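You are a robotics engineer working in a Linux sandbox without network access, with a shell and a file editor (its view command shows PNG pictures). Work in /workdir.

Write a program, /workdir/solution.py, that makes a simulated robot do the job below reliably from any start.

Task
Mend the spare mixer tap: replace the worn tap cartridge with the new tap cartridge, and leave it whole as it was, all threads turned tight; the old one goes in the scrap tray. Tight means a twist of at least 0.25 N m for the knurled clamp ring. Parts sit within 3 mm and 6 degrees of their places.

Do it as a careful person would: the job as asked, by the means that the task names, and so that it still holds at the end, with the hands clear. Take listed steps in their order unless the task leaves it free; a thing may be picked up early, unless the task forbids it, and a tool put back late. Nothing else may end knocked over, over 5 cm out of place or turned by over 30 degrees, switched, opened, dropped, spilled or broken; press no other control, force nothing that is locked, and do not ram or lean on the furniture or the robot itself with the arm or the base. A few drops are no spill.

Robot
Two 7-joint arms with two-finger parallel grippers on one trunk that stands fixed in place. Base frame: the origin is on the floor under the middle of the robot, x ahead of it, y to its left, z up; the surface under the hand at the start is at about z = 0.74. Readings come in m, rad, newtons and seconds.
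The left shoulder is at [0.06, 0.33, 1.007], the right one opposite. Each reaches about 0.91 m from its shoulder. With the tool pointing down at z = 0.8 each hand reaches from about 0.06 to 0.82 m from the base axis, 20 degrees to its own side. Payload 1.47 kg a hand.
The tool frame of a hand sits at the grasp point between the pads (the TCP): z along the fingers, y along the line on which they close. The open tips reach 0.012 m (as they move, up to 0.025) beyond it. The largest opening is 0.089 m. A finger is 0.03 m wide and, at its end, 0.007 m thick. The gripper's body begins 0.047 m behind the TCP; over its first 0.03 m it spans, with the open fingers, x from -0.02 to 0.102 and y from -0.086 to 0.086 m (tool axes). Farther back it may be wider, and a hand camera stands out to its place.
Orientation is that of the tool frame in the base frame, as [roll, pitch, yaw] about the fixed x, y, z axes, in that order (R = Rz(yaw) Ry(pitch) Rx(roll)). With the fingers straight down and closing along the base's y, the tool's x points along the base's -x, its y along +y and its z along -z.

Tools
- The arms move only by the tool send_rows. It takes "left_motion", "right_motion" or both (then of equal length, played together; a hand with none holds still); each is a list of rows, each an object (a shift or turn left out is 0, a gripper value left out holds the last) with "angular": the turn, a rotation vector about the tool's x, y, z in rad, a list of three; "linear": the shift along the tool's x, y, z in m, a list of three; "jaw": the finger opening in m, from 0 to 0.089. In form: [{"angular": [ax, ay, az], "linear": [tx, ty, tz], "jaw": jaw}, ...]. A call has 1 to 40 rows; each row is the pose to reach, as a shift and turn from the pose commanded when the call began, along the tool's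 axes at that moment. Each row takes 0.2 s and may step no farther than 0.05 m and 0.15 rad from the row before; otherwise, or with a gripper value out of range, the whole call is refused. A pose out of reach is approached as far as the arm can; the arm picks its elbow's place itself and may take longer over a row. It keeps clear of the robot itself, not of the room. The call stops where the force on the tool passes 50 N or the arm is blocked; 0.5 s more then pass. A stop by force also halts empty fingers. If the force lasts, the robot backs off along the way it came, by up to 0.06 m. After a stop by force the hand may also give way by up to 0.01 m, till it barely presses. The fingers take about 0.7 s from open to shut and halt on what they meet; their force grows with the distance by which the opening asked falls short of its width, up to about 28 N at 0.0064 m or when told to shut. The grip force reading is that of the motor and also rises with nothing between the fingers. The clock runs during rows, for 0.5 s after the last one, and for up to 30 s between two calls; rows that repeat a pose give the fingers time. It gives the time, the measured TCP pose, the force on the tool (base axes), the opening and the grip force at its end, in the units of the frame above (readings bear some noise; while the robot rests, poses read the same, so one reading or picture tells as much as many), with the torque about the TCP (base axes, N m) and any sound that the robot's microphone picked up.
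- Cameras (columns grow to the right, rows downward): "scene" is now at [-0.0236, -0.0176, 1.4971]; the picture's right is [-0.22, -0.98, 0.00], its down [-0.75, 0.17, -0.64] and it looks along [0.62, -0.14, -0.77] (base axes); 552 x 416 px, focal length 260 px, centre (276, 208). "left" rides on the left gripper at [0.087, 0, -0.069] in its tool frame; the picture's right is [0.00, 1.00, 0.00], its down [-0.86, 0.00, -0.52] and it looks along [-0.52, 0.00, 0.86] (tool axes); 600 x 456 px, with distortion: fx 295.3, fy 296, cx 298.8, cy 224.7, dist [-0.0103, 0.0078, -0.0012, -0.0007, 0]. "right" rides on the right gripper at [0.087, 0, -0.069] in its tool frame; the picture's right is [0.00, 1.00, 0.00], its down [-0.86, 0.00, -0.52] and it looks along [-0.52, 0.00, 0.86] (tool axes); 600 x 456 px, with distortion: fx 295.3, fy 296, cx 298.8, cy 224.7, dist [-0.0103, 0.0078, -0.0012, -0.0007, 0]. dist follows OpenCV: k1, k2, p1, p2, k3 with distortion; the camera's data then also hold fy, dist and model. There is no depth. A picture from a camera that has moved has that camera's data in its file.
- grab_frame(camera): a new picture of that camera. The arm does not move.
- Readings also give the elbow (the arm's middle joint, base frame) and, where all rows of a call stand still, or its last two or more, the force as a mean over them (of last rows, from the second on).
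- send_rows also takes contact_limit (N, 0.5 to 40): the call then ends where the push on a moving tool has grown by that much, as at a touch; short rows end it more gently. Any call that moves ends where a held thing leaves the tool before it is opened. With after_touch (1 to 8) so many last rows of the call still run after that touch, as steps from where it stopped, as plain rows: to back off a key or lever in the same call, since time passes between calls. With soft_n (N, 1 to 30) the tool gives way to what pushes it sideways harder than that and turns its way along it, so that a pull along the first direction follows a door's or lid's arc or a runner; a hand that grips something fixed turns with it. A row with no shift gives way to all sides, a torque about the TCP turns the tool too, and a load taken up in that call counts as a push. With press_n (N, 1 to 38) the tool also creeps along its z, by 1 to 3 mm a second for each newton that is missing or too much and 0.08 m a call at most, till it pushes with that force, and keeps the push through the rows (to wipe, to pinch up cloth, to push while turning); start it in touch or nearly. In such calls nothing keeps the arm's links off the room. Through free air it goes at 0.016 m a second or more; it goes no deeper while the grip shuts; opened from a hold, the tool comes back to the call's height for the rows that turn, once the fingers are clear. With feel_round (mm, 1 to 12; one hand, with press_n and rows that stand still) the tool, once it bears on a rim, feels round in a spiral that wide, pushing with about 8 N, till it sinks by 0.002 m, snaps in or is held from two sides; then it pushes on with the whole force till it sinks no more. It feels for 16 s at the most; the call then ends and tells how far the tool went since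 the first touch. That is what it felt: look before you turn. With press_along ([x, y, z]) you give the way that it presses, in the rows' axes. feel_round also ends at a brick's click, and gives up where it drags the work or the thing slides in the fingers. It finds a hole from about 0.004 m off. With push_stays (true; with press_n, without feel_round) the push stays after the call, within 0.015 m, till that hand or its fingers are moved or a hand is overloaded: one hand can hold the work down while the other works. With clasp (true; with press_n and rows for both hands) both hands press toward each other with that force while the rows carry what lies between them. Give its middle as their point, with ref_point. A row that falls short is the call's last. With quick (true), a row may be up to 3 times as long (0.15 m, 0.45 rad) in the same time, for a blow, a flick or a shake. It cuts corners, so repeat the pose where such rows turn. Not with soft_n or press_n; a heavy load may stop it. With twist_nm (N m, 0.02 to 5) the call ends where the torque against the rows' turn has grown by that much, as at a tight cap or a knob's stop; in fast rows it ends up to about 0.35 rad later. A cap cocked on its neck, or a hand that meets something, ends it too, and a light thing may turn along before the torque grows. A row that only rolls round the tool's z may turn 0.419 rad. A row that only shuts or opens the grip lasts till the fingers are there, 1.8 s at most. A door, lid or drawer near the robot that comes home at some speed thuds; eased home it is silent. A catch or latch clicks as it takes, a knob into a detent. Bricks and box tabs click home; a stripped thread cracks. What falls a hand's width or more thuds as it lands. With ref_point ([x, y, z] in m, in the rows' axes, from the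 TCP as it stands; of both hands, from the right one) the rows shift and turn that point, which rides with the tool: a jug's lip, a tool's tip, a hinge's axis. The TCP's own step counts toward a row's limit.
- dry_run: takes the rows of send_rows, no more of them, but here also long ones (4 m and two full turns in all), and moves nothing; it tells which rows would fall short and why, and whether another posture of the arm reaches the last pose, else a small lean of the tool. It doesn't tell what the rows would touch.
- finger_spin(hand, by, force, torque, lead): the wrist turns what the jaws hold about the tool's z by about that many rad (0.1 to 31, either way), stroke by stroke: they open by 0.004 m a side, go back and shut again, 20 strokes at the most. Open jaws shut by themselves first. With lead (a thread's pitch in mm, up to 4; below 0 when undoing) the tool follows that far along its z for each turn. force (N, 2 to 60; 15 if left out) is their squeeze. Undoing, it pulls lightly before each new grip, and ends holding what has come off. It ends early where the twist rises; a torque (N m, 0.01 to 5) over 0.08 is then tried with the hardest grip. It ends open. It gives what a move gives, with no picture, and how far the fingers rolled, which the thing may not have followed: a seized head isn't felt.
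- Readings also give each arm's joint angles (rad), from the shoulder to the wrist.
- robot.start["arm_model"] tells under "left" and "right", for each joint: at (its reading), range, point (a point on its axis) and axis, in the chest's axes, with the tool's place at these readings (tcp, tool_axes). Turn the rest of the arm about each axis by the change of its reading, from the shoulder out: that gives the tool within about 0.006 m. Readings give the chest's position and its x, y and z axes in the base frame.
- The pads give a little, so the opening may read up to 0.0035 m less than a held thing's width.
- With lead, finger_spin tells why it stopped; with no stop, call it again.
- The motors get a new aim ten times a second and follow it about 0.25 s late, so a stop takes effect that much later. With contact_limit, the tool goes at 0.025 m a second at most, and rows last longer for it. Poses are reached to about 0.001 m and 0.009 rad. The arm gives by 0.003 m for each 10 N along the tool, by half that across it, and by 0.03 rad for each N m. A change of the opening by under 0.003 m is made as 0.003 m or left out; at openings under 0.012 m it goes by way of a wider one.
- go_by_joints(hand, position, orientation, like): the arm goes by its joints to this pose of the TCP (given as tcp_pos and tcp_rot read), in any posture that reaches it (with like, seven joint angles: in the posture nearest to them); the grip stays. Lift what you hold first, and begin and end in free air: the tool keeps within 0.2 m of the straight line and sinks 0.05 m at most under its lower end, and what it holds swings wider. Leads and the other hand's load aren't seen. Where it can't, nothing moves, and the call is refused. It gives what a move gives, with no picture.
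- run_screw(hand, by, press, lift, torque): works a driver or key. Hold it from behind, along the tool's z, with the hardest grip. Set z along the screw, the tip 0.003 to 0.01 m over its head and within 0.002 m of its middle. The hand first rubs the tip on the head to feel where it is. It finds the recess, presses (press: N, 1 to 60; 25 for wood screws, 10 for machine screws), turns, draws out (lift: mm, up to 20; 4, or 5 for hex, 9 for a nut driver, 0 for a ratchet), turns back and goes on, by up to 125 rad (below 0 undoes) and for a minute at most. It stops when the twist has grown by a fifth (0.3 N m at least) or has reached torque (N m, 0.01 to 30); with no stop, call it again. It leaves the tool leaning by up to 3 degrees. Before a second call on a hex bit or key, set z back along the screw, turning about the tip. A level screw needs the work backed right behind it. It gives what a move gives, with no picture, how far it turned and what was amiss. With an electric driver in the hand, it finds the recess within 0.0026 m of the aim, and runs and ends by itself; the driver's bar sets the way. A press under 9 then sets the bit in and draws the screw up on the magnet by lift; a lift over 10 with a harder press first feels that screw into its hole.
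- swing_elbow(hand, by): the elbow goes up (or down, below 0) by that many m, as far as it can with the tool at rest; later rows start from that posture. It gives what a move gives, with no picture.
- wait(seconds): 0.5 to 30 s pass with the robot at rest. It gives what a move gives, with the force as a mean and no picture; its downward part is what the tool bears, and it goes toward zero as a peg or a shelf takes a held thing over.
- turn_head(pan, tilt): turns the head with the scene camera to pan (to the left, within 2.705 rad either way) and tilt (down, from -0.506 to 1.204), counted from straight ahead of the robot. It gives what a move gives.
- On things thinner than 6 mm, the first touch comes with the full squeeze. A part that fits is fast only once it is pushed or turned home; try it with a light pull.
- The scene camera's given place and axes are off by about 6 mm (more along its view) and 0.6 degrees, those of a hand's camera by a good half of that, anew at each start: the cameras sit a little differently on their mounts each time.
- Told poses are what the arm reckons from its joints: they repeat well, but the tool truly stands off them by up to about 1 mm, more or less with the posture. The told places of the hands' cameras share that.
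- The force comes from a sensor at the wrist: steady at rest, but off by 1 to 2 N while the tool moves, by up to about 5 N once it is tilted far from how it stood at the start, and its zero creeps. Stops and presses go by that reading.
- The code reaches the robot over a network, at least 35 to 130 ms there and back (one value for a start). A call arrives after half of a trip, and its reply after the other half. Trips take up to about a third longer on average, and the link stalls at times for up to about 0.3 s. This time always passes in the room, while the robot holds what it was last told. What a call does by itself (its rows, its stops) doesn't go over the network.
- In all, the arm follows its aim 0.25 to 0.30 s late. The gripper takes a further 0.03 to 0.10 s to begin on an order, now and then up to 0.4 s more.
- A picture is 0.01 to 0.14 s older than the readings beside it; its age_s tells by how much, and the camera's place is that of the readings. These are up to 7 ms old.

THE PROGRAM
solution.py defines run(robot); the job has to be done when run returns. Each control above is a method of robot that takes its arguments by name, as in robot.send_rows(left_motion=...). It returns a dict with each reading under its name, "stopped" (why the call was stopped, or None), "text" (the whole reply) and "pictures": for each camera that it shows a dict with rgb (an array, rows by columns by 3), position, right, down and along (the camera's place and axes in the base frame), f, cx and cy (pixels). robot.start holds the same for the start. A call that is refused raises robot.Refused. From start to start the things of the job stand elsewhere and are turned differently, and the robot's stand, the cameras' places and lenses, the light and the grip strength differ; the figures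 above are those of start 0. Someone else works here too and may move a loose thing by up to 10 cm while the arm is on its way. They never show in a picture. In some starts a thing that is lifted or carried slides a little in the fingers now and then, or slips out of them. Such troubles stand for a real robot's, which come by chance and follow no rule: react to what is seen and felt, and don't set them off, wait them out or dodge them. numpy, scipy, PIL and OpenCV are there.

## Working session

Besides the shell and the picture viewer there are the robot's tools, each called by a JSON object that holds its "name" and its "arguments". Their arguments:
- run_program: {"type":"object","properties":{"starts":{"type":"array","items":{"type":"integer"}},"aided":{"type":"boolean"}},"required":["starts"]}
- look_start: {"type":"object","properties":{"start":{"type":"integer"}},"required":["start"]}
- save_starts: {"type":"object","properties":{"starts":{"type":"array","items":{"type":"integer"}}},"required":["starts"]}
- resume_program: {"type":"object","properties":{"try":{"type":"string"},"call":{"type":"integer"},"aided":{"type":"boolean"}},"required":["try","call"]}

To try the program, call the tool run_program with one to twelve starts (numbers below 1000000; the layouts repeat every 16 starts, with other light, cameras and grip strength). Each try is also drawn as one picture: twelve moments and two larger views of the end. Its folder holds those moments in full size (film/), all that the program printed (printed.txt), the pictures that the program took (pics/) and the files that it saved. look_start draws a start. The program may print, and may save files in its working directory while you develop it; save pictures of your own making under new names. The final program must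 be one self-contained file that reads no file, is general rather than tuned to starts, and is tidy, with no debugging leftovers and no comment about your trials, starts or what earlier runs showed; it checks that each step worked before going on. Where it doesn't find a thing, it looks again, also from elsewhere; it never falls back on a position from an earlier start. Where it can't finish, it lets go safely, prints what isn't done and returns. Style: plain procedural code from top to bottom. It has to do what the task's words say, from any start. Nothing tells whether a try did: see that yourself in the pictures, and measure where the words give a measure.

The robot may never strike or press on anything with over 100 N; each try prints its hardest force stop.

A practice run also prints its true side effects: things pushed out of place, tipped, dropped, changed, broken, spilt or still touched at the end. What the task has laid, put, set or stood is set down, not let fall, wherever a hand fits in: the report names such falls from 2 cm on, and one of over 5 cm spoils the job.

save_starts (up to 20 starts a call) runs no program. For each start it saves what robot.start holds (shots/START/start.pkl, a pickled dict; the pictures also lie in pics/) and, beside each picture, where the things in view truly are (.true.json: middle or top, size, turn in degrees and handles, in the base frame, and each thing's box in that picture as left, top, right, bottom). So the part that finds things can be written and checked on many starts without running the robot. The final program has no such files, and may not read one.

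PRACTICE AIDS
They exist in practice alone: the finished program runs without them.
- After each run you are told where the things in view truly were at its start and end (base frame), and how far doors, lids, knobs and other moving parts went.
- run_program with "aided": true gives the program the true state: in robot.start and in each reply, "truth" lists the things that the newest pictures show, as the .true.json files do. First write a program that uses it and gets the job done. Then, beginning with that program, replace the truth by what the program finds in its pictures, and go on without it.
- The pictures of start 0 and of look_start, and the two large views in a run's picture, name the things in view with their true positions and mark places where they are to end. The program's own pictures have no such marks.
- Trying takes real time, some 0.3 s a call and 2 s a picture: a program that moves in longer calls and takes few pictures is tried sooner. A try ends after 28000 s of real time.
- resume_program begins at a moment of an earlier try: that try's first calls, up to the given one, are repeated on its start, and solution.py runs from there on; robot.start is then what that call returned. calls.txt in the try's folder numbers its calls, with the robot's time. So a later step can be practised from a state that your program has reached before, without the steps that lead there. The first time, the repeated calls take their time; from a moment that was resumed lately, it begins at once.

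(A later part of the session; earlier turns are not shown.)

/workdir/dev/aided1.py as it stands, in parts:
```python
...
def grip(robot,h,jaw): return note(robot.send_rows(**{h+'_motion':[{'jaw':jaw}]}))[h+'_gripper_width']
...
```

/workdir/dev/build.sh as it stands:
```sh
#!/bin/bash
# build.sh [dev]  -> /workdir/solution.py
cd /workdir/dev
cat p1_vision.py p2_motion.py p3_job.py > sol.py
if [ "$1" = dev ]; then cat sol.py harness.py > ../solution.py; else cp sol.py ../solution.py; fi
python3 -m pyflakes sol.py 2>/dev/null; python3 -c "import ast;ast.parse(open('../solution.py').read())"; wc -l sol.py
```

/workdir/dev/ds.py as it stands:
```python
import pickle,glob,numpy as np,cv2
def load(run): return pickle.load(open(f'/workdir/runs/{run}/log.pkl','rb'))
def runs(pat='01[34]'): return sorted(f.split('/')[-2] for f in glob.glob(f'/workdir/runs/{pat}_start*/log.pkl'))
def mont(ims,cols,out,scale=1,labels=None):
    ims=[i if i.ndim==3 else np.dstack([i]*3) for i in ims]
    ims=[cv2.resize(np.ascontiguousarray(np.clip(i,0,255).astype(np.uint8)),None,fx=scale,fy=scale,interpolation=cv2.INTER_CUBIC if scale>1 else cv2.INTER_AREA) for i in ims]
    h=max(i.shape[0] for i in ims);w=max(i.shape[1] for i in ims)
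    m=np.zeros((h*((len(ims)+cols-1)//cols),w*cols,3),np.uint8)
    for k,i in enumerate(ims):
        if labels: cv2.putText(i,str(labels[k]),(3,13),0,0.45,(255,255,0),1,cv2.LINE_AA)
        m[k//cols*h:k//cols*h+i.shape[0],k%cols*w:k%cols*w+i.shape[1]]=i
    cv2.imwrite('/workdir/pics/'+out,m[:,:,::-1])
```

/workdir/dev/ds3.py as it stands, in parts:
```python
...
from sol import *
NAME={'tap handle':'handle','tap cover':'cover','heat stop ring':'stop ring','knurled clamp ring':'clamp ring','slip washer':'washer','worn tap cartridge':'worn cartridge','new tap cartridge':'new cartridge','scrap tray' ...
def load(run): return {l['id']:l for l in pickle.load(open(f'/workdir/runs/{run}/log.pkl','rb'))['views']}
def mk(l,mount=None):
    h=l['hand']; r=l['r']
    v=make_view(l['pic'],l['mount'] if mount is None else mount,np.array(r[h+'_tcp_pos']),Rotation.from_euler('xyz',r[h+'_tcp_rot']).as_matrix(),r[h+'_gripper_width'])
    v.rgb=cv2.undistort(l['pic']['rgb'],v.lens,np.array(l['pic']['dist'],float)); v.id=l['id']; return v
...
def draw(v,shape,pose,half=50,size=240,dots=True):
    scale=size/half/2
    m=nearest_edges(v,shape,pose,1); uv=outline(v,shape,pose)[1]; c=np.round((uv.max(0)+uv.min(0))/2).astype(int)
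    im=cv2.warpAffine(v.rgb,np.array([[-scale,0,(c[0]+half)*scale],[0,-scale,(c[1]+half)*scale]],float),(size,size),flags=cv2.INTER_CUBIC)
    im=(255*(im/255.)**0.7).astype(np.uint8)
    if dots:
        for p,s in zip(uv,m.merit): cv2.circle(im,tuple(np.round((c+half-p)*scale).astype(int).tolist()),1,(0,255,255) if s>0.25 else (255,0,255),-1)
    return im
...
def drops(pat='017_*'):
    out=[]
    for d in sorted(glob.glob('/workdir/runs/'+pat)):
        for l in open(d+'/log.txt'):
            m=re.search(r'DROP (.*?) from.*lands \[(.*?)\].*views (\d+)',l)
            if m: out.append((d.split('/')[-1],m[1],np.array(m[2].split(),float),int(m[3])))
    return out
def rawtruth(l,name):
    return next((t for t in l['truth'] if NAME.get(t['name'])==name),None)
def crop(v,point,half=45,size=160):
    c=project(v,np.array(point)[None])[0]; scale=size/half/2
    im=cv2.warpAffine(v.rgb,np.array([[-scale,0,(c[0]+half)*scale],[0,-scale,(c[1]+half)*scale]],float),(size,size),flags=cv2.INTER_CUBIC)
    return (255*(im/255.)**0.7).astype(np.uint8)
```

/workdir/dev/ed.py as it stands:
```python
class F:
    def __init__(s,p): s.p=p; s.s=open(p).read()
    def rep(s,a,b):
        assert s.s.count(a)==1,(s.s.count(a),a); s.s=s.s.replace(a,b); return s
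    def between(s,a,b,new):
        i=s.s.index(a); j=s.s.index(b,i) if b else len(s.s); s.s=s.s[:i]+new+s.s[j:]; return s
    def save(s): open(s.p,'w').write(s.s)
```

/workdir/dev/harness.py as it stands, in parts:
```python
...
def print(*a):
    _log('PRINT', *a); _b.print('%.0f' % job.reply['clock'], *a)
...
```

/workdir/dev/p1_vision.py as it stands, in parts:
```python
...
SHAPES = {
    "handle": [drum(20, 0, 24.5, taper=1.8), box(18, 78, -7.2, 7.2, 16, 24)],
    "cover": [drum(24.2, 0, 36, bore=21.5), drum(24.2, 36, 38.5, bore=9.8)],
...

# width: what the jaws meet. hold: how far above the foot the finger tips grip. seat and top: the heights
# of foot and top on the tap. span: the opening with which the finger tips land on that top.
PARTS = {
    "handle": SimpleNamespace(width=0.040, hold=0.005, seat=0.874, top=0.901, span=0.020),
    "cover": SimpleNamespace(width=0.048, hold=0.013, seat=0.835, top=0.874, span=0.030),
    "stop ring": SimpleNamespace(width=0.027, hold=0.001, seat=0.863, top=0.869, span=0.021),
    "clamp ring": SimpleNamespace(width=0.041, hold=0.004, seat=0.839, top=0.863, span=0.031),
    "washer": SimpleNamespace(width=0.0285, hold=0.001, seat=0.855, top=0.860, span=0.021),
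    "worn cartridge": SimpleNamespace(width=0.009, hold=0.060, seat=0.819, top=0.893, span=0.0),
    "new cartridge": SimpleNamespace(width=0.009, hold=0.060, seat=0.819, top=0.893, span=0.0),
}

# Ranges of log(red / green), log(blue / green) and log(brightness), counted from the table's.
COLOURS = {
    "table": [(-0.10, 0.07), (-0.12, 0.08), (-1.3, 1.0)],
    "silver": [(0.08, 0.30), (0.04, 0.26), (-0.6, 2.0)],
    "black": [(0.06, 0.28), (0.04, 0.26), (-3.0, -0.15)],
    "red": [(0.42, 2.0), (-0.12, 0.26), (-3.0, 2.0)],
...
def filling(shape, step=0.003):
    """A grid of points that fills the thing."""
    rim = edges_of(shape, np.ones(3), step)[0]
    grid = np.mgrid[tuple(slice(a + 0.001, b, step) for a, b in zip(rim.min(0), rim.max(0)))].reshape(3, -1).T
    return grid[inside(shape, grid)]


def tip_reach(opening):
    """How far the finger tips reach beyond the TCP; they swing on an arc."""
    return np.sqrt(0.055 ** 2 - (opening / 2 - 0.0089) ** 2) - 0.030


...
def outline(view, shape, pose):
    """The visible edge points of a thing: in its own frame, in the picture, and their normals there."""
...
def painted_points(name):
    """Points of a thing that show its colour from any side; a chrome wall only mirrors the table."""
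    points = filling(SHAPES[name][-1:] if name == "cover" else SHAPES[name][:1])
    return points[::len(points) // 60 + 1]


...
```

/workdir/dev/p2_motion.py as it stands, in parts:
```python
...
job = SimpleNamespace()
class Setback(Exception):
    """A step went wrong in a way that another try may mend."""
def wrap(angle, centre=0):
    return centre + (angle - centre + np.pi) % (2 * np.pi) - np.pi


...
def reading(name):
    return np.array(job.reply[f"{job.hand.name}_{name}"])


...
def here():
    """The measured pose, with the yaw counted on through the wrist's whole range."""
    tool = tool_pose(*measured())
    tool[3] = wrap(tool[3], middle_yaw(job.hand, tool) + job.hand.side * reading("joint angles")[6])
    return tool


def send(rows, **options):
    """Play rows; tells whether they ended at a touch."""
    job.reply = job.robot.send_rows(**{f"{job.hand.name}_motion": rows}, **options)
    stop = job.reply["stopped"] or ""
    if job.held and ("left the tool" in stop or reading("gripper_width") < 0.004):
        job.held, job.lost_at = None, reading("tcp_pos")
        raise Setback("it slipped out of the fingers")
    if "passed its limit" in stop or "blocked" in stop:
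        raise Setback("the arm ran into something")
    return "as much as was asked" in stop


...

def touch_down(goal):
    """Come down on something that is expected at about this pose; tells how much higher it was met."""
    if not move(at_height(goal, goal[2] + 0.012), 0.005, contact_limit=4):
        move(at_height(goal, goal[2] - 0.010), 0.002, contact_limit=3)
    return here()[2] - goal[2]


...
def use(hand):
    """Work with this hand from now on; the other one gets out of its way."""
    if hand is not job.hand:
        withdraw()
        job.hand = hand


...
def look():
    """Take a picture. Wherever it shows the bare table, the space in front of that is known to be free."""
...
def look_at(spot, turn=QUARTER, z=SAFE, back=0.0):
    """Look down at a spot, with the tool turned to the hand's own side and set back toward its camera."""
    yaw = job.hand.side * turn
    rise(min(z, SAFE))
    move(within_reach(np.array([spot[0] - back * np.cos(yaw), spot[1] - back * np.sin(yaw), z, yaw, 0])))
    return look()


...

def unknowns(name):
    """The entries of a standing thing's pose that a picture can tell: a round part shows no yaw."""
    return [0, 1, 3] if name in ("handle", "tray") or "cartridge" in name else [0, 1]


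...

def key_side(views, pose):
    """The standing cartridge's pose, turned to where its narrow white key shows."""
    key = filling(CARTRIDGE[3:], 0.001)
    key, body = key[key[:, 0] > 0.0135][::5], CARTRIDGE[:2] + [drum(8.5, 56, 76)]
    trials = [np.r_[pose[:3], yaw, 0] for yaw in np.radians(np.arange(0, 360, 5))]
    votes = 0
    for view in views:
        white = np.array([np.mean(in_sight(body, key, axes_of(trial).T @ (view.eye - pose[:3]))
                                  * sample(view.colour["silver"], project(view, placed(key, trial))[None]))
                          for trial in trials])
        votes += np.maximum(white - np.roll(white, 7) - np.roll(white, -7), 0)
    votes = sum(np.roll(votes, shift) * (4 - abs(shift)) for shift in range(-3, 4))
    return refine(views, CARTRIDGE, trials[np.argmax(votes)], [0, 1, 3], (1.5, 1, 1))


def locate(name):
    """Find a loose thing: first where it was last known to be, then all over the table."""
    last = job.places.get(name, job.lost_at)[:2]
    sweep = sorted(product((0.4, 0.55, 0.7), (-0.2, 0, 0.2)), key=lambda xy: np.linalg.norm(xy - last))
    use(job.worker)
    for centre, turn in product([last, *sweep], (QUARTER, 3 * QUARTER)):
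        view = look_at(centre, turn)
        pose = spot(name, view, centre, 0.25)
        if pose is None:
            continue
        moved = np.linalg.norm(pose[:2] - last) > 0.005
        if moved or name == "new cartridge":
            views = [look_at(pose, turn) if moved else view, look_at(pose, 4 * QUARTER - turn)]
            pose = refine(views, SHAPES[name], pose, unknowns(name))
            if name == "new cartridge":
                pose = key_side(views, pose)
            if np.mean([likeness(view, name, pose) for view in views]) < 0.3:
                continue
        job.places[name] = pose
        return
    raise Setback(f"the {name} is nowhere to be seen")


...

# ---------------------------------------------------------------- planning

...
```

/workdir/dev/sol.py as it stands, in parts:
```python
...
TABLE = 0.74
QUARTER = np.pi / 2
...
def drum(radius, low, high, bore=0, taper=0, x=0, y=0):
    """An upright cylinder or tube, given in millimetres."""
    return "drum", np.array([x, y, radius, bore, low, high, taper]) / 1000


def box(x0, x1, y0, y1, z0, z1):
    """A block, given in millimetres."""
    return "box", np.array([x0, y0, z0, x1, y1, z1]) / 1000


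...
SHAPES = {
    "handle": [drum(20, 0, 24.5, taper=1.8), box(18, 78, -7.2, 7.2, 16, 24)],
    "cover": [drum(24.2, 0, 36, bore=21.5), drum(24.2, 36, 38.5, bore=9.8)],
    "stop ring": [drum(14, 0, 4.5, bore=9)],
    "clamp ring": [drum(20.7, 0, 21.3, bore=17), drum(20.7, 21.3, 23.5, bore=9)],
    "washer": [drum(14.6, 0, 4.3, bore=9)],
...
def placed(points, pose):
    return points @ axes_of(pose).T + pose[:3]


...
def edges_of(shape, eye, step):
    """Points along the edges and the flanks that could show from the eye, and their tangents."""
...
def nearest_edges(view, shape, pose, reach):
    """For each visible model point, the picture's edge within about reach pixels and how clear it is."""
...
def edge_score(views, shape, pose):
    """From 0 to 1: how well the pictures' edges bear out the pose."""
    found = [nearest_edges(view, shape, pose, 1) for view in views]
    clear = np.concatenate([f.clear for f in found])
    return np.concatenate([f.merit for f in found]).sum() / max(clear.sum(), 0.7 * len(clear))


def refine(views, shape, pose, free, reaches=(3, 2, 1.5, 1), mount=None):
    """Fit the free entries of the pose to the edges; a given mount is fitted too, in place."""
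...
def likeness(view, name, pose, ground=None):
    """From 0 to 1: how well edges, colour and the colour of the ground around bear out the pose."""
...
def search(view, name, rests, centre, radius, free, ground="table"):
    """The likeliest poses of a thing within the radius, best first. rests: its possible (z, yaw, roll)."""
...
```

View /workdir/pics/a.png

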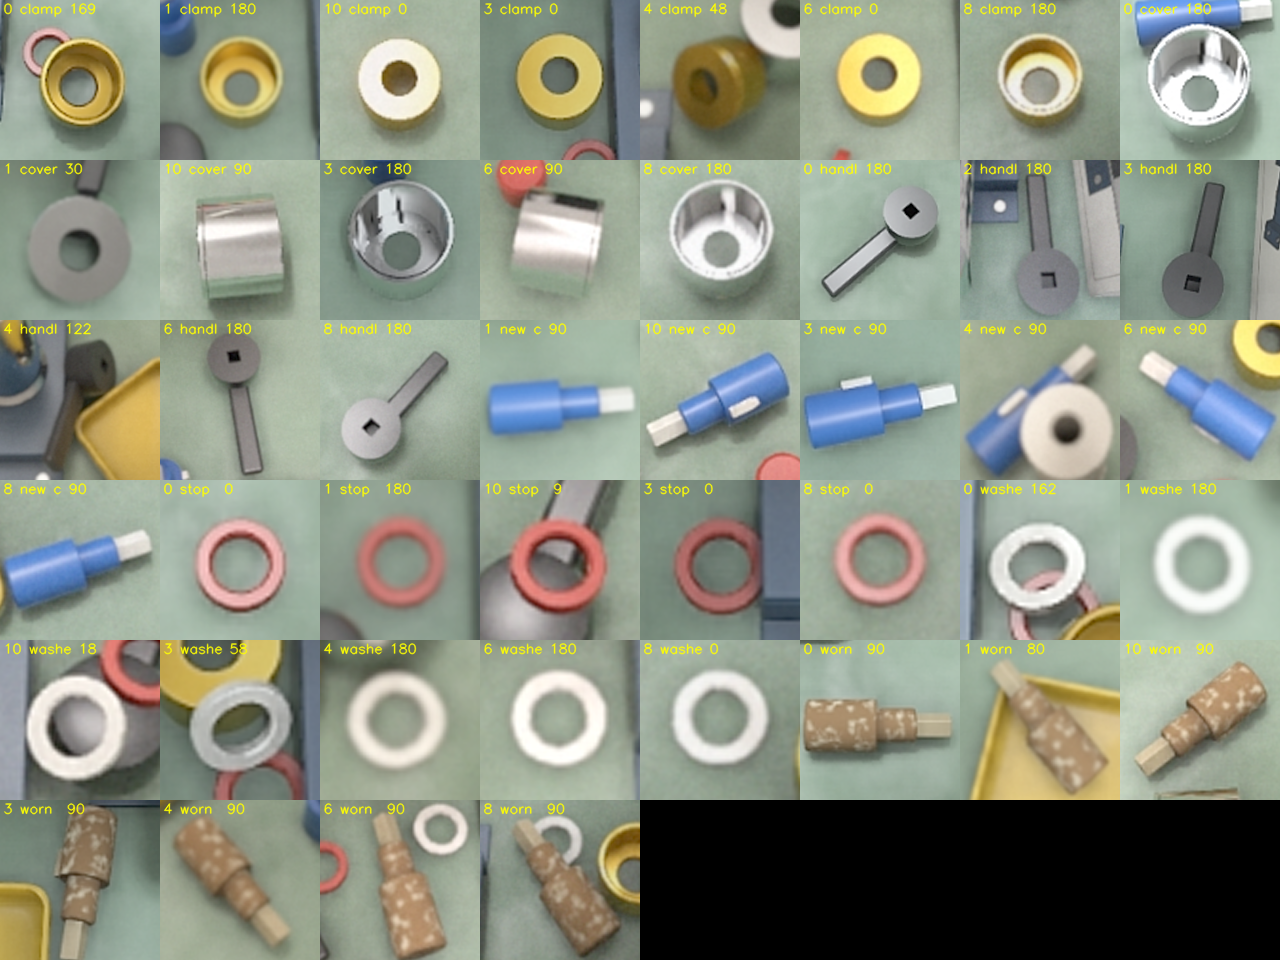

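```bash
cd /workdir/dev; cat > t12.py <<'E'
from ds3 import *
import time
from multiprocessing import Pool
ROLLS={'handle':(0,180),'cover':(0,90,180),'clamp ring':(0,90,180),'stop ring':(0,55),'washer':(0,55),'worn cartridge':(0,90),'new cartridge':(0,90)}
def unknowns(name, roll=0):
    return [0, 1, 3] if name in ("handle", "tray") or "cartridge" in name or roll % np.pi else [0, 1]
def candidates(name, view, centre, radius, level, ground):
    found=[]
    for roll in np.radians(ROLLS[name]):
        z = level - placed(edges_of(SHAPES[name][:1], np.ones(3), 0.002)[0], np.r_[0, 0, 0, 0, roll])[:, 2].min()
        free=unknowns(name,roll)
        yaws=np.radians(np.arange(0,360,15)) if 3 in free else [0]
        found+=search(view,name,[(z,yaw,roll) for yaw in yaws],centre[:2],radius,free,ground)[:2]
    return sorted(found,key=lambda i:-i[0])
def mid(name,pose):
    r=edges_of(SHAPES[name][:3],np.ones(3),0.002)[0]
    return placed((r.min(0)+r.max(0))[None]/2,pose)[0]
def work(d):
    run,name,p,k=d
    L=load(run); t=rawtruth(L[k],name) or rawtruth(L[k-1],name)
    if t is None or p[2]>800: return None
    s='%-6s %-8s tilt %3d z %3d|'%(run[9:],name[:8],t['tilt'],t['centre'][2]*1000)
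    t0=time.time()
    for j in (k-3,k-2):
        v=mk(L[j]); c=np.array(L[j]['r'][L[j]['hand']+'_tcp_pos'])
        f=candidates(name,v,c,0.25,TABLE,'table')
        good=[x for x in f if np.linalg.norm(mid(name,x[1])[:2]-t['centre'][:2])<0.025]; bad=[x for x in f if np.linalg.norm(mid(name,x[1])[:2]-t['centre'][:2])>=0.025]
        s+=' %.2f/%.2f'%(good[0][0] if good else 0,bad[0][0] if bad else 0)
    s+=' (%.0fs) |'%(time.time()-t0); t0=time.time()
    vs=[mk(L[k-1]),mk(L[k])]; out=[]
    for level in TABLE+np.array([0,0.004,0.012,0.0227]):
        for v in vs:
            for _,pose in candidates(name,v,np.array(t['centre']),0.05,level,None):
                pose=refine(vs,SHAPES[name],pose,unknowns(name,pose[4]))
                out.append((np.mean([likeness(w,name,pose) for w in vs]),pose))
    out.sort(key=lambda i:-i[0])
    if not out: return s,None
    sc,b=out[0]; oth=[x[0] for x in out if abs(x[1][4]-b[4])>0.1 or (abs(wrap(x[1][3]-b[3]))>2 and abs(b[4]-QUARTER)<0.1)]
    s+=' %.2f roll %3d err %s other %.2f'%(sc,np.degrees(b[4]),np.round((mid(name,b)-t['centre'])*1000).astype(int),oth[0] if oth else 0)
    fr=[refine(vs,SHAPES[name],x[1]+[0,0,0,dy,0],[0,1,2,3,4]) for x in out[:3] for dy in ((0,) if 3 in unknowns(name,x[1][4]) else (0,QUARTER))]
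    fr=sorted([(np.mean([likeness(w,name,q) for w in vs]),q) for q in fr],key=lambda i:-i[0]); sc2,b2=fr[0]
    s+=' | %.2f roll %3d err %s (%.0fs)'%(sc2,np.degrees(b2[4]),np.round((mid(name,b2)-t['centre'])*1000).astype(int),time.time()-t0)
    return s,draw(vs[1],SHAPES[name],b2 if sc2>sc+0.05 else b,{'handle':60,'stop ring':25,'washer':25}.get(name,42),160)
if __name__=='__main__':
    D=sorted(drops(),key=lambda d:d[1])
    R=[r for r in Pool(2).map(work,D,1) if r]
    for r in R: print(r[0])
    mont([r[1] for r in R if r[1] is not None],8,'a.png',1,[r[0][:16] for r in R if r[1] is not None])
E
OMP_NUM_THREADS=1 OPENBLAS_NUM_THREADS=1 python3 t12.py
```

```text
0      clamp ri tilt 169 z 756| 0.51/0.00 0.60/0.24 (4s) | 0.56 roll 180 err [ 1 -1 -2] other 0.46 | 0.62 roll 171 err [ 1  0 -2] (11s)
1      clamp ri tilt 180 z 752| 0.63/0.00 0.48/0.32 (5s) | 0.51 roll 180 err [ 1  0 -2] other 0.47 | 0.53 roll 180 err [ 1  0 -2] (10s)
10     clamp ri tilt   0 z 752| 0.00/0.17 0.55/0.00 (4s) | 0.76 roll   0 err [1 2 0] other 0.41 | 0.79 roll   0 err [ 1  2 -2] (10s)
3      clamp ri tilt   0 z 752| 0.80/0.00 0.31/0.27 (5s) | 0.77 roll   0 err [0 0 0] other 0.44 | 0.81 roll   0 err [ 0  0 -2] (13s)
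4      clamp ri tilt  48 z 764| 0.24/0.00 0.27/0.14 (7s) | 0.33 roll   0 err [ 2  0 -8] other 0.30 | 0.36 roll  12 err [ 0  1 -9] (14s)
6      clamp ri tilt   0 z 752| 0.75/0.00 0.37/0.18 (5s) | 0.71 roll   0 err [-1  1  0] other 0.39 | 0.75 roll   0 err [-1  1 -2] (12s)
8      clamp ri tilt 180 z 752| 0.59/0.00 0.63/0.16 (6s) | 0.58 roll 180 err [ 0  0 -2] other 0.55 | 0.57 roll 179 err [ 0  0 -1] (14s)
0      cover    tilt 180 z 759| 0.51/0.06 0.36/0.26 (11s) | 0.51 roll 180 err [ 1  1 -2] other 0.50 | 0.54 roll  -5 err [1 1 2] (14s)
1      cover    tilt  30 z 769| 0.44/0.24 0.30/0.29 (9s) | 0.35 roll   0 err [ 0 -8 -6] other 0.18 | 0.41 roll   8 err [ 0 -7  2] (14s)
10     cover    tilt  90 z 765| 0.21/0.23 0.18/0.40 (9s) | 0.27 roll   0 err [-3  3 -6] other 0.26 | 0.29 roll  -8 err [-2 -1 -8] (12s)
3      cover    tilt 180 z 759| 0.38/0.28 0.45/0.00 (11s) | 0.53 roll 180 err [ 1  1 -2] other 0.50 | 0.55 roll  -3 err [ 0  0 -1] (14s)
4      cover    tilt   0 z 759| 0.58/0.00 0.62/0.25 (10s) | 0.51 roll   0 err [ 2 -1  0] other 0.26 | 0.57 roll  -2 err [ 2 -1 -3] (17s)
6      cover    tilt  90 z 764| 0.36/0.28 0.00/0.25 (11s) | 0.29 roll  90 err [-3 -5  4] other 0.27 | 0.30 roll  93 err [-2 -4  3] (13s)
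8      cover    tilt 180 z 759| 0.38/0.30 0.47/0.13 (13s) | 0.48 roll 180 err [ 0 -1 -2] other 0.43 | 0.48 roll 180 err [ 0 -2 -2] (13s)
0      handle   tilt 180 z 753| 0.62/0.00 0.67/0.00 (7s) | 0.42 roll 180 err [ 0  0 -1] other 0.21 | 0.42 roll 180 err [0 0 0] (11s)
1      handle   tilt   0 z 753| 0.57/0.38 0.63/0.00 (10s) | 0.57 roll   0 err [ 2  1 -1] other 0.53 | 0.59 roll  -1 err [ 2  1 -3] (14s)
10     handle   tilt   0 z 753| 0.58/0.00 0.53/0.39 (6s) | 0.55 roll   0 err [ 2  1 -1] other 0.51 | 0.58 roll   0 err [ 2  2 -4] (15s)
2      handle   tilt 180 z 753| 0.00/0.35 0.00/0.10 (7s) | 0.53 roll 180 err [ 2  1 -1] other 0.41 | 0.61 roll 173 err [2 1 0] (20s)
3      handle   tilt 180 z 753| 0.10/0.10 0.59/0.00 (7s) | 0.42 roll 180 err [ 2 -3 -1] other 0.28 | 0.41 roll 177 err [ 2 -3 -3] (16s)
4      handle   tilt 122 z 770| 0.07/0.13 0.15/0.00 (9s) | 0.35 roll 180 err [  2   0 -18] other 0.35 | 0.36 roll 183 err [  2  -1 -20] (16s)
6      handle   tilt 180 z 753| 0.62/0.00 0.56/0.00 (7s) | 0.58 roll 180 err [-1  2 -1] other 0.42 | 0.61 roll 178 err [-1  2 -2] (12s)
8      handle   tilt 180 z 753| 0.66/0.00 0.62/0.00 (10s) | 0.40 roll 180 err [ 1  0 -1] other 0.25 | 0.40 roll 183 err [1 0 0] (12s)
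1      new cart tilt  90 z 752| 0.49/0.00 0.45/0.00 (3s) | 0.40 roll  90 err [ 1 -2  1] other 0.14 | 0.44 roll  89 err [ 0 -2 -1] (13s)
10     new cart tilt  90 z 754| 0.44/0.00 0.48/0.00 (4s) | 0.46 roll  90 err [ 2  0 -1] other 0.14 | 0.52 roll  90 err [ 2  0 -4] (13s)
3      new cart tilt  90 z 754| 0.31/0.13 0.00/0.04 (3s) | 0.40 roll  90 err [ 1 -3 -1] other 0.14 | 0.50 roll  89 err [ 1 -1 -6] (14s)
4      new cart tilt  90 z 754| 0.00/0.01 0.16/0.00 (3s) | 0.31 roll  90 err [ 1  1 -1] other 0.23 | 0.34 roll  86 err [ 1  1 -5] (12s)
6      new cart tilt  90 z 752| 0.43/0.00 0.53/0.00 (5s) | 0.45 roll  90 err [1 1 1] other 0.14 | 0.50 roll  89 err [ 1  1 -1] (14s)
8      new cart tilt  90 z 752| 0.46/0.00 0.47/0.08 (6s) | 0.44 roll  90 err [0 1 1] other 0.18 | 0.49 roll  90 err [ 1  1 -1] (14s)
0      stop rin tilt   0 z 743| 0.75/0.00 0.80/0.28 (1s) | 0.76 roll   0 err [ 0  0 -1] other 0.43 | 0.79 roll   3 err [ 0  0 -2] (3s)
1      stop rin tilt 180 z 743| 0.75/0.00 0.71/0.00 (1s) | 0.73 roll   0 err [ 0  0 -1] other 0.40 | 0.74 roll   0 err [ 0  0 -1] (3s)
10     stop rin tilt   9 z 768| 0.31/0.00 0.18/0.00 (1s) | 0.68 roll   0 err [ 0  1 -3] other 0.43 | 0.72 roll   7 err [ 0  0 -2] (4s)
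3      stop rin tilt   0 z 743| 0.68/0.00 0.66/0.00 (1s) | 0.72 roll   0 err [ 0 -1 -1] other 0.42 | 0.74 roll   3 err [ 0 -1 -2] (3s)
8      stop rin tilt   0 z 743| 0.75/0.00 0.77/0.00 (1s) | 0.74 roll   0 err [ 0 -1 -1] other 0.42 | 0.76 roll   0 err [ 0 -1 -2] (3s)
0      washer   tilt 162 z 747| 0.41/0.00 0.49/0.22 (4s) | 0.70 roll   0 err [ 1  1 -1] other 0.45 | 0.76 roll  10 err [ 1  1 -3] (5s)
1      washer   tilt 180 z 742| 0.51/0.19 0.70/0.00 (4s) | 0.74 roll   0 err [ 0 -1  0] other 0.40 | 0.76 roll   0 err [ 0 -1 -1] (6s)
10     washer   tilt  18 z 768| 0.15/0.24 0.21/0.13 (5s) | 0.69 roll   0 err [ 1  1 -3] other 0.44 | 0.71 roll  -7 err [ 1  1 -3] (6s)
3      washer   tilt  58 z 759| 0.22/0.18 0.21/0.40 (5s) | 0.58 roll  55 err [ 0 -1 -2] other 0.37 | 0.58 roll  55 err [ 0 -1 -2] (6s)
4      washer   tilt 180 z 742| 0.74/0.00 0.69/0.13 (4s) | 0.68 roll   0 err [1 0 0] other 0.39 | 0.69 roll  -4 err [1 0 0] (6s)
6      washer   tilt 180 z 742| 0.80/0.00 0.78/0.00 (4s) | 0.77 roll   0 err [-1  1  0] other 0.40 | 0.78 roll   0 err [-1  1  0] (6s)
8      washer   tilt   0 z 742| 0.80/0.23 0.81/0.16 (5s) | 0.76 roll   0 err [ 0 -1  0] other 0.41 | 0.78 roll   0 err [ 0 -1 -1] (6s)
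0      worn car tilt  90 z 752| 0.50/0.00 0.49/0.16 (6s) | 0.44 roll  90 err [1 2 1] other 0.19 | 0.48 roll  90 err [ 1  2 -2] (15s)
1      worn car tilt  80 z 762| 0.07/0.09 0.17/0.09 (8s) | 0.32 roll  90 err [ 2  0 -5] other 0.28 | 0.37 roll  79 err [ 1  0 -2] (20s)
10     worn car tilt  90 z 752| 0.54/0.00 0.49/0.09 (6s) | 0.41 roll  90 err [1 0 1] other 0.17 | 0.46 roll  88 err [ 1  0 -2] (15s)
3      worn car tilt  90 z 752| 0.48/0.00 0.59/0.32 (7s) | 0.50 roll  90 err [1 0 1] other 0.27 | 0.52 roll  90 err [ 1 -1 -1] (15s)
4      worn car tilt  90 z 752| 0.44/0.16 0.48/0.17 (7s) | 0.41 roll  90 err [3 0 1] other 0.23 | 0.46 roll  89 err [ 3  0 -2] (16s)
6      worn car tilt  90 z 752| 0.48/0.26 0.46/0.30 (7s) | 0.43 roll  90 err [1 0 1] other 0.33 | 0.47 roll  89 err [ 1  0 -2] (16s)
8      worn car tilt  90 z 752| 0.35/0.16 0.44/0.00 (6s) | 0.37 roll  90 err [1 0 1] other 0.25 | 0.43 roll  90 err [ 1  0 -3] (16s)
```

```bash
cd /workdir/dev; cat > t13.py <<'E'
from t12 import *
ims=[]
for run,name,p,k in drops():
    if name=='cover' and p[4]==90:
        L=load(run); t=rawtruth(L[k],name); vs=[mk(L[j]) for j in (k-1,k)]
        print(t)
        for v in vs:
            ims.append(crop(v,t['centre'],45,200))
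            rgb=v.rgb; v.rgb=(np.dstack([v.colour['silver'],v.colour['table'],v.colour['black']])*255).astype(np.uint8); ims.append(crop(v,t['centre'],45,200)); v.rgb=rgb
        best=[]
        for yaw in np.radians(np.arange(0,360,15)):
            q=np.r_[0,0,0,yaw,QUARTER]; q[:3]=t['centre']-placed(np.array([[0,0,0.019]]),q)[0]; q[2]=0.7642
            q=refine(vs,SHAPES[name],q,[0,1,3]); best.append((edge_score(vs,SHAPES[name],q),[round(likeness(v,name,q),2) for v in vs],q))
        best.sort(key=lambda i:-i[0])
        for b in best[:6]: print('%.2f'%b[0],b[1],np.round(b[2][:3]*1000),np.degrees(b[2][3]).round())
        ims+=[draw(v,SHAPES[name],best[0][2],45,200) for v in vs]
mont(ims,6,'a.png')
E
python3 t13.py
```

```text
{'name': 'tap cover', 'centre': [0.354, -0.114, 0.765], 'size': [0.048, 0.048, 0.038], 'yaw': -84.0, 'tilt': 90, 'foot_top_z': [0.738, 0.792]}
0.37 [np.float64(0.32), np.float64(0.34)] [ 372. -111.  764.] 275.0
0.36 [np.float64(0.33), np.float64(0.34)] [ 372. -111.  764.] 275.0
0.35 [np.float64(0.35), np.float64(0.29)] [ 372. -112.  764.] 274.0
0.35 [np.float64(0.36), np.float64(0.34)] [ 336. -114.  764.] 95.0
0.35 [np.float64(0.36), np.float64(0.34)] [ 336. -114.  764.] 95.0
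0.35 [np.float64(0.36), np.float64(0.33)] [ 336. -114.  764.] 94.0
{'name': 'tap cover', 'centre': [0.498, 0.289, 0.764], 'size': [0.048, 0.048, 0.038], 'yaw': 79.0, 'tilt': 90, 'foot_top_z': [0.732, 0.797]}
0.28 [np.float64(0.29), np.float64(0.21)] [514. 288. 764.] 260.0
0.27 [np.float64(0.38), np.float64(0.2)] [479. 295. 764.] 78.0
0.27 [np.float64(0.35), np.float64(0.2)] [479. 293. 764.] 81.0
0.26 [np.float64(0.25), np.float64(0.28)] [515. 283. 764.] 254.0
0.26 [np.float64(0.38), np.float64(0.18)] [479. 294. 764.] 79.0
0.25 [np.float64(0.24), np.float64(0.27)] [515. 283. 764.] 255.0
```

View /workdir/pics/a.png

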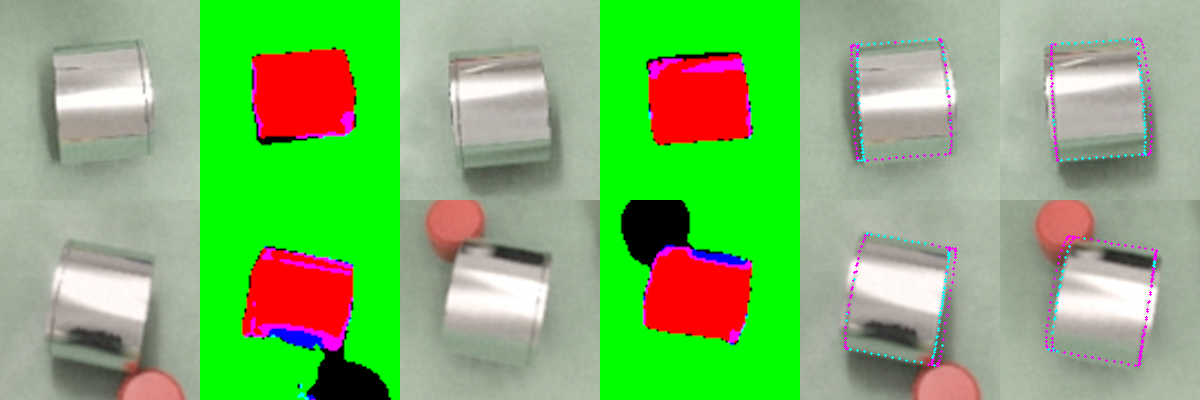

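```bash
cd /workdir/dev; cat > t14.py <<'E'
from t12 import *
import t12,sol,sys
if sys.argv[1]=='1':
    SHAPES['cover']=[drum(24.2,0,37,bore=21.5), drum(23,36,38.5,bore=9.8)]
    SHAPES['clamp ring']=[drum(20.7,0,22,bore=17), drum(19.5,21,23.5,bore=9)]
SHAPES['handle']=SHAPES['handle']+[box(-5,5,-5,5,0,1)]
def candidates(name, view, centre, radius, level, ground):
    found=[]
    for roll in np.radians(ROLLS[name]):
        z = level - placed(edges_of(SHAPES[name][:3], np.ones(3), 0.002)[0], np.r_[0, 0, 0, 0, roll])[:, 2].min()
        free=unknowns(name,roll)
        yaws=np.radians(np.arange(0,360,15)) if 3 in free else [0]
        found+=search(view,name,[(z,yaw,roll) for yaw in yaws],centre[:2],radius,free,ground)[:2]
    return sorted(found,key=lambda i:-i[0])
def ev(vs,name,pose):
    return sum((nearest_edges(v,SHAPES[name],pose,1).merit-0.2).sum() for v in vs)
def work(d):
    run,name,p,k=d
    L=load(run); t=rawtruth(L[k],name) or rawtruth(L[k-1],name)
    if t is None or p[2]>800 or name not in ('cover','clamp ring','handle'): return None
    s='%-3s %-6s tilt %3d|'%(run[9:],name[:6],t['tilt'])
    vs=[mk(L[k-1]),mk(L[k])]; out=[]
    for level in TABLE+np.array([0,0.012,0.0227]):
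        for v in vs[1:]:
            for _,pose in candidates(name,v,np.array(t['centre']),0.05,level,None):
                pose=refine(vs,SHAPES[name],pose,unknowns(name,pose[4]))
                out.append((np.mean([likeness(w,name,pose) for w in vs]),ev(vs,name,pose),pose))
    for r in ROLLS[name]:
        o=[x for x in out if abs(np.degrees(x[2][4])-r)<1]
        s+=' %3d: %.2f %3.0f |'%(r,max([x[0] for x in o],default=0),max([x[1] for x in o],default=0))
    b=max(out,key=lambda x:x[1])[2]
    return s+str(np.round((mid(name,b)-t['centre'])*1000).astype(int))
if __name__=='__main__':
    for r in Pool(2).map(work,sorted(drops(),key=lambda d:d[1]),1):
        if r: print(r)
E
export OMP_NUM_THREADS=1 OPENBLAS_NUM_THREADS=1; python3 t14.py 0; python3 t14.py 1 | grep -v handle
```

```text
0   clamp  tilt 169|   0: 0.44  71 |  90: 0.25  23 | 180: 0.54 132 |[ 1  0 -4]
1   clamp  tilt 180|   0: 0.47  88 |  90: 0.22  19 | 180: 0.45 142 |[ 1 -1  0]
10  clamp  tilt   0|   0: 0.76 161 |  90: 0.20   1 | 180: 0.39  83 |[1 2 0]
3   clamp  tilt   0|   0: 0.77 168 |  90: 0.27  51 | 180: 0.37  91 |[0 0 0]
4   clamp  tilt  48|   0: 0.31  32 |  90: 0.24  15 | 180: 0.30  38 |[ 3 -1  0]
6   clamp  tilt   0|   0: 0.71 148 |  90: 0.21   5 | 180: 0.40  80 |[-1  1  0]
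8   clamp  tilt 180|   0: 0.55 103 |  90: 0.25  28 | 180: 0.56 151 |[0 0 0]
0   cover  tilt 180|   0: 0.48  96 |  90: 0.28  34 | 180: 0.49 142 |[1 1 0]
1   cover  tilt  30|   0: 0.35  52 |  90: 0.18  24 | 180: 0.18   2 |[  0 -10   2]
10  cover  tilt  90|   0: 0.26  22 |  90: 0.26  25 | 180: 0.20  13 |[-2 13 -1]
3   cover  tilt 180|   0: 0.50 108 |  90: 0.25  21 | 180: 0.49 146 |[0 1 0]
4   cover  tilt   0|   0: 0.51 105 |  90: 0.16 -15 | 180: 0.26  32 |[ 2 -1  0]
6   cover  tilt  90|   0: 0.23  10 |  90: 0.29  34 | 180: 0.20  16 |[-4 -4  0]
8   cover  tilt 180|   0: 0.43  79 |  90: 0.23  12 | 180: 0.46 127 |[ 0 -1  0]
0   handle tilt 180|   0: 0.18  20 | 180: 0.40 109 |[-1  0 -1]
1   handle tilt   0|   0: 0.57 111 | 180: 0.43  81 |[ 2  1 -1]
10  handle tilt   0|   0: 0.55  99 | 180: 0.36  55 |[ 2  1 -1]
2   handle tilt 180|   0: 0.39  54 | 180: 0.52 102 |[ 2  1 -1]
3   handle tilt 180|   0: 0.28  53 | 180: 0.43 124 |[ 2 -3 -1]
4   handle tilt 122|   0: 0.34  45 | 180: 0.28  37 |[ 0  2 -6]
6   handle tilt 180|   0: 0.42  61 | 180: 0.52 108 |[ 1  2 -1]
8   handle tilt 180|   0: 0.13  16 | 180: 0.14  -2 |[-3  7 22]
0   clamp  tilt 169|   0: 0.47  84 |  90: 0.23   9 | 180: 0.53 100 |[ 1  0 -4]
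1   clamp  tilt 180|   0: 0.33  64 |  90: 0.20   8 | 180: 0.47 119 |[ 1 -1  0]
10  clamp  tilt   0|   0: 0.60 126 |  90: 0.18  -4 | 180: 0.37  50 |[1 2 0]
3   clamp  tilt   0|   0: 0.60 127 |  90: 0.25  20 | 180: 0.36  52 |[0 0 0]
4   clamp  tilt  48|   0: 0.27  23 |  90: 0.25  14 | 180: 0.25  16 |[ -2  -3 -12]
6   clamp  tilt   0|   0: 0.55 108 |  90: 0.23   8 | 180: 0.35  47 |[-1  1  0]
8   clamp  tilt 180|   0: 0.44  78 |  90: 0.19   2 | 180: 0.56 123 |[ 0 -1  0]
0   cover  tilt 180|   0: 0.43  87 |  90: 0.32  37 | 180: 0.55 139 |[1 1 0]
1   cover  tilt  30|   0: 0.30  38 |  90: 0.15  -2 | 180: 0.18  -7 |[ -1 -11   2]
10  cover  tilt  90|   0: 0.26  22 |  90: 0.32  32 | 180: 0.23  12 |[-1  9 11]
3   cover  tilt 180|   0: 0.46 100 |  90: 0.24  14 | 180: 0.53 137 |[0 1 0]
4   cover  tilt   0|   0: 0.40  76 |  90: 0.17  -8 | 180: 0.27  27 |[2 0 0]
6   cover  tilt  90|   0: 0.21   3 |  90: 0.38  43 | 180: 0.17  -2 |[-1 -1  0]
8   cover  tilt 180|   0: 0.40  76 |  90: 0.25  15 | 180: 0.52 126 |[ 0 -1  0]
```

```bash
cd /workdir/dev; cp p1_vision.py p1.bak; cp p2_motion.py p2.bak; cp p3_job.py p3.bak; cat > e2.py <<'E'
from ed import F
f=F('p1_vision.py')
f.rep('''box(18, 78, -7.2, 7.2, 16, 24)],''','''box(18, 78, -7.2, 7.2, 16, 24), box(-5, 5, -5, 5, 0, 1)],''')
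f.between('# width: what the jaws meet.','# Ranges of log','''# width: what the jaws meet. hold: how far above the foot the finger tips grip. seat and top: the heights
# of foot and top on the tap. span: the opening with which the finger tips land on that top.
PARTS = {
    "handle": SimpleNamespace(width=0.040, hold=0.005, seat=0.874, top=0.901, span=0.020),
    "cover": SimpleNamespace(width=0.048, hold=0.013, seat=0.835, top=0.874, span=0.030),
    "stop ring": SimpleNamespace(width=0.027, hold=0.001, seat=0.863, top=0.869, span=0.021),
    "clamp ring": SimpleNamespace(width=0.041, hold=0.004, seat=0.839, top=0.863, span=0.031),
    "washer": SimpleNamespace(width=0.0285, hold=0.001, seat=0.855, top=0.860, span=0.021),
    "worn cartridge": SimpleNamespace(width=0.009, hold=0.060, seat=0.819, top=0.893, span=0.0),
    "new cartridge": SimpleNamespace(width=0.009, hold=0.060, seat=0.819, top=0.893, span=0.0),
}

# The rolls, in degrees, at which a thing may come to rest. The flat rings are alike on both sides.
ROLLS = {"handle": (0, 180), "cover": (0, 90, 180), "stop ring": (0, 55), "clamp ring": (0, 90, 180),
         "washer": (0, 55), "worn cartridge": (0, 90), "new cartridge": (0, 90), "tray": (0,)}

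''')
f.rep('''def tip_reach(opening):''','''def extent(name, roll=0.0):
    """The least and the greatest x, y and z of a thing that is rolled about its foot; a key does not count."""
    points = placed(edges_of(SHAPES[name][:3], np.ones(3), 0.001)[0], np.r_[0, 0, 0, 0, roll])
    return points.min(0), points.max(0)


def tip_reach(opening):''')
f.rep('''    points = filling(SHAPES[name][-1:] if name == "cover" else SHAPES[name][:1])
''','''    points = filling([drum(19, 30, 34, bore=13)] if name == "cover" else SHAPES[name][:1])
''')
f.save()

f=F('p2_motion.py')
f.rep('''    if job.held and ("left the tool" in stop or reading("gripper_width") < 0.004):
''','''    if job.held and reading("gripper_width") < PARTS[job.held.name].width - 0.005:
''')
f.rep('''def touch_down(goal):''','''def touch_down(goal, beyond=0.01):''').rep('goal[2] - 0.010), 0.002','goal[2] - beyond), 0.002')
f.between('def unknowns(name):','def key_side','''def unknowns(name, roll=0.0):
    """The entries of a resting thing's pose that a picture can tell: a round part on its end shows no yaw."""
    return [0, 1, 3] if name in ("handle", "tray") or "cartridge" in name or roll % np.pi else [0, 1]


def evidence(views, name, pose, ground):
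    """How much of the views a pose explains: of two that fit, the one that has more edges wins."""
    return sum((likeness(view, name, pose, ground) - 0.15) * len(outline(view, SHAPES[name], pose)[0])
               for view in views)


def spot(name, views, centre, radius):
    """How sure the views are of the thing within the radius, and its pose on the table, the tap's plate or the tray."""
    grounds = [("table", TABLE, centre, radius)]
    for support, colour, height, size in (("tap", "slate", 0.0227, 0.075), ("tray", "yellow", 0.004, 0.05)):
        if name in PARTS and support in job.places and np.linalg.norm(job.places[support][:2] - centre[:2]) < radius + size:
            grounds.append((colour, TABLE + height, job.places[support], size))
    found = []
    for view, (ground, level, middle, size), roll in product(views, grounds, np.radians(ROLLS[name])):
        free, z = unknowns(name, roll), level - extent(name, roll)[0][2]
        yaws = [0] if 3 not in free else range(0, 360, 15) if roll or name == "handle" else range(0, 90, 10)
        rests = [(z, job.places["tap"][3] + np.radians(yaw), roll) for yaw in yaws]
        for _, pose in search(view, name, rests, middle[:2], size, free, ground)[:2]:
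            found.append((refine(views, SHAPES[name], pose, free), ground))
    if not found:
        return 0, None
    pose, ground = max(found, key=lambda item: evidence(views, name, *item))
    return np.median([likeness(view, name, pose, ground) for view in views]), pose


def leaning(name, views, pose):
    """The pose of a part that leans or lies on another thing, if that fits the views much better."""
    starts = [pose + [0, 0, lift, yaw, 0] for lift in (0, 0.008)
              for yaw in ((0,) if 3 in unknowns(name, pose[4]) else (0, QUARTER))]
    best = max((refine(views, SHAPES[name], start, [0, 1, 2, 3, 4]) for start in starts),
               key=lambda trial: evidence(views, name, trial, None))
    best[4] = wrap(best[4])
    best[3:] += (np.pi, -2 * best[4]) if best[4] < 0 and name != "handle" else 0
    differs = abs(wrap(best[4] - pose[4])) > 0.15 or best[2] > pose[2] + 0.003
    return best if differs and evidence(views, name, best, None) > 1.3 * evidence(views, name, pose, None) else pose


''')
f.between('def locate(name):','# ---------------------------------------------------------------- planning','''def sightings(name, last):
    """Likely poses of a thing, from views all over the table: the clear ones at once, the doubtful ones last."""
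    sweep = sorted(product((0.38, 0.52, 0.66), (-0.2, 0, 0.2)), key=lambda xy: np.linalg.norm(xy - last))
    doubtful = []
    for centre, turn in product([last, *sweep], (QUARTER, 3 * QUARTER)):
        score, pose = spot(name, [look_at(centre, turn)], np.array(centre), 0.25)
        if score > 0.33:
            yield pose
        elif score > 0.1 and all(np.linalg.norm(pose[:2] - other[:2]) > 0.02 for _, other in doubtful):
            doubtful.append((score, pose))
    yield from (pose for _, pose in sorted(doubtful, key=lambda item: -item[0]))


def locate(name):
    """Find a loose thing. Unless it is just as it was left, it is measured from three sides."""
    known = job.places.get(name)
    use(job.worker)
    for pose in sightings(name, (job.lost_at if known is None else known)[:2]):
        if known is None or name == "new cartridge" or np.abs(pose - known)[[0, 1, 4]].max() > 0.005:
            turns = sorted(np.array([1, 2, 3]) * QUARTER, key=lambda turn: abs(job.hand.side * turn - here()[3]))
            views = [look_at(pose, turn) for turn in turns]
            pose = spot(name, views, pose, 0.04)[1]
            if pose is not None and name in PARTS:
                pose = leaning(name, views, pose)
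            if pose is None or np.median([likeness(view, name, pose) for view in views]) < 0.27:
                continue
            if name == "new cartridge" and not pose[4]:
                pose = key_side(views, pose)
        job.places[name] = pose
        return
    raise Setback(f"the {name} is nowhere to be seen")


def recheck(name):
    """From close above, see that the part is still there; the measured camera also tells its place better."""
    view, known = look(), job.places[name]
    found = search(view, name, [known[2:]], known[:2], 0.012, [0, 1], None)
    if not found or found[0][0] < 0.2 or np.linalg.norm(found[0][1][:2] - known[:2]) > 0.012:
        raise Setback("it is no longer where it was")
    if job.hand is job.worker:
        job.places[name] = refine([view], SHAPES[name], found[0][1], unknowns(name, known[4]), (1.5, 1))


''')
f.save()
E
python3 e2.py; ./build.sh dev
cat > t15.py <<'E'
from ds3 import *
import time,sol
from multiprocessing import Pool
def mid(name,pose):
    a,b=extent(name); return placed((a+b)[None]/2,pose)[0]
def work(d):
    run,name,p,k=d
    L=load(run); t=rawtruth(L[k],name) or rawtruth(L[k-1],name)
    if t is None or p[2]>800 or (t['tilt'] in (0,180) and name in ('washer','stop ring')): return None
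    job.places=L[k]['places']
    s='%-3s %-6s tilt %3d z %3d|'%(run[9:],name[:6],t['tilt'],t['centre'][2]*1000)
    t0=time.time()
    for j in (k-3,k-2):
        v=mk(L[j]); c=np.array(L[j]['r'][L[j]['hand']+'_tcp_pos'])
        sc,q=spot(name,[v],c,0.25)
        s+=' %.2f%s'%(sc,' ' if q is not None and np.linalg.norm(mid(name,q)[:2]-t['centre'][:2])<0.025 else 'X')
    s+=' %2.0fs|'%(time.time()-t0); t0=time.time()
    vs=[mk(L[k-1]),mk(L[k])]
    q=spot(name,vs,np.array(t['centre']),0.05)[1]
    if q is None: return s
    q2=leaning(name,vs,q)
    s+=' %.2f roll %3d%s err %s %2.0fs'%(np.median([likeness(v,name,q2) for v in vs]),np.degrees(q2[4]),'*' if q2 is not q else ' ',np.round((mid(name,q2)-t['centre'])*1000).astype(int),time.time()-t0)
    return s
if __name__=='__main__':
    for r in Pool(2).map(work,sorted(drops(),key=lambda d:d[1]),1):
        if r: print(r)
E
export OMP_NUM_THREADS=1 OPENBLAS_NUM_THREADS=1; python3 t15.py
```

```text
999 sol.py
0   clamp  tilt 169 z 756| 0.51  0.59   9s| 0.54 roll 180  err [ 1  0 -4]  7s
1   clamp  tilt 180 z 752| 0.65  0.51  11s| 0.46 roll 180  err [ 1 -1  0]  7s
10  clamp  tilt   0 z 752| 0.49X 0.51   9s| 0.76 roll   0  err [1 2 0]  3s
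3   clamp  tilt   0 z 752| 0.80  0.66X 11s| 0.77 roll   0  err [0 0 0]  8s
4   clamp  tilt  48 z 764| 0.50X 0.31X 13s| 0.37 roll  11* err [ 0  1 -9]  7s
6   clamp  tilt   0 z 752| 0.76  0.38   8s| 0.72 roll   0  err [-1  1  0]  6s
8   clamp  tilt 180 z 752| 0.53  0.66  10s| 0.56 roll 180  err [0 0 0]  7s
0   cover  tilt 180 z 759| 0.35  0.30X 12s| 0.49 roll 180  err [1 1 0]  4s
1   cover  tilt  30 z 769| 0.43  0.34X 11s| 0.41 roll   9* err [ 0 -7  2]  4s
10  cover  tilt  90 z 765| 0.33X 0.60X 12s| 0.25 roll 180  err [-2 -2 -6]  3s
3   cover  tilt 180 z 759| 0.36  0.33X 12s| 0.50 roll 180  err [0 1 0]  4s
4   cover  tilt   0 z 759| 0.59  0.62  13s| 0.50 roll   0  err [ 2 -1  0]  5s
6   cover  tilt  90 z 764| 0.36  0.35X 14s| 0.30 roll  90  err [-4 -4  0]  3s
8   cover  tilt 180 z 759| 0.31X 0.47  14s| 0.46 roll 180  err [ 0 -1  0]  3s
0   handle tilt 180 z 753| 0.63  0.66  11s| 0.42 roll 180  err [ 0  0 -1]  4s
1   handle tilt   0 z 753| 0.57  0.63  17s| 0.57 roll   0  err [ 2  1 -1]  4s
10  handle tilt   0 z 753| 0.58  0.61  12s| 0.55 roll   0  err [ 2  1 -1]  9s
2   handle tilt 180 z 753| 0.31X 0.17X 11s| 0.52 roll 180  err [ 2  1 -1] 12s
3   handle tilt 180 z 753| 0.15X 0.59  12s| 0.42 roll 180  err [ 2 -3 -1]  9s
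4   handle tilt 122 z 770| 0.22  0.27  18s| 0.31 roll   0  err [ 3 -1  5] 13s
6   handle tilt 180 z 753| 0.61  0.51  13s| 0.52 roll 180  err [ 1  2 -1]  4s
8   handle tilt 180 z 753| 0.63  0.61  16s| 0.38 roll 180  err [ 1  0 -1]  4s
1   new ca tilt  90 z 752| 0.49  0.45   3s| 0.40 roll  90  err [ 1 -2  1]  3s
10  new ca tilt  90 z 754| 0.44  0.48   4s| 0.46 roll  90  err [ 2  0 -1]  3s
3   new ca tilt  90 z 754| 0.32  0.15X  4s| 0.40 roll  90  err [ 1 -3 -1]  3s
4   new ca tilt  90 z 754| 0.18X 0.14   4s| 0.31 roll  90  err [ 1  1 -1]  3s
6   new ca tilt  90 z 752| 0.43  0.53   5s| 0.45 roll  90  err [1 1 1]  3s
8   new ca tilt  90 z 752| 0.46  0.47   6s| 0.44 roll  90  err [0 1 1]  3s
10  stop r tilt   9 z 768| 0.32  0.19   2s| 0.59 roll  15* err [ 1  0 -3]  2s
0   washer tilt 162 z 747| 0.41  0.57   6s| 0.67 roll   0  err [ 1  1 -5]  4s
10  washer tilt  18 z 768| 0.41  0.47   6s| 0.69 roll   0  err [ 1  1 -3]  4s
3   washer tilt  58 z 759| 0.28  0.40X  7s| 0.31 roll   0  err [  6 -17 -17]  4s
0   worn c tilt  90 z 752| 0.50  0.49   8s| 0.44 roll  90  err [1 2 1]  3s
1   worn c tilt  80 z 762| 0.28  0.33  11s| 0.37 roll  79* err [ 1  0 -2]  8s
10  worn c tilt  90 z 752| 0.54  0.48   7s| 0.41 roll  90  err [1 0 1]  3s
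3   worn c tilt  90 z 752| 0.47  0.60   9s| 0.50 roll  90  err [1 0 1]  6s
4   worn c tilt  90 z 752| 0.44  0.49  12s| 0.41 roll  90  err [3 0 1]  3s
6   worn c tilt  90 z 752| 0.48  0.46  10s| 0.44 roll  90  err [1 0 1]  9s
8   worn c tilt  90 z 752| 0.40  0.44   9s| 0.37 roll  90  err [1 0 1]  8s
```

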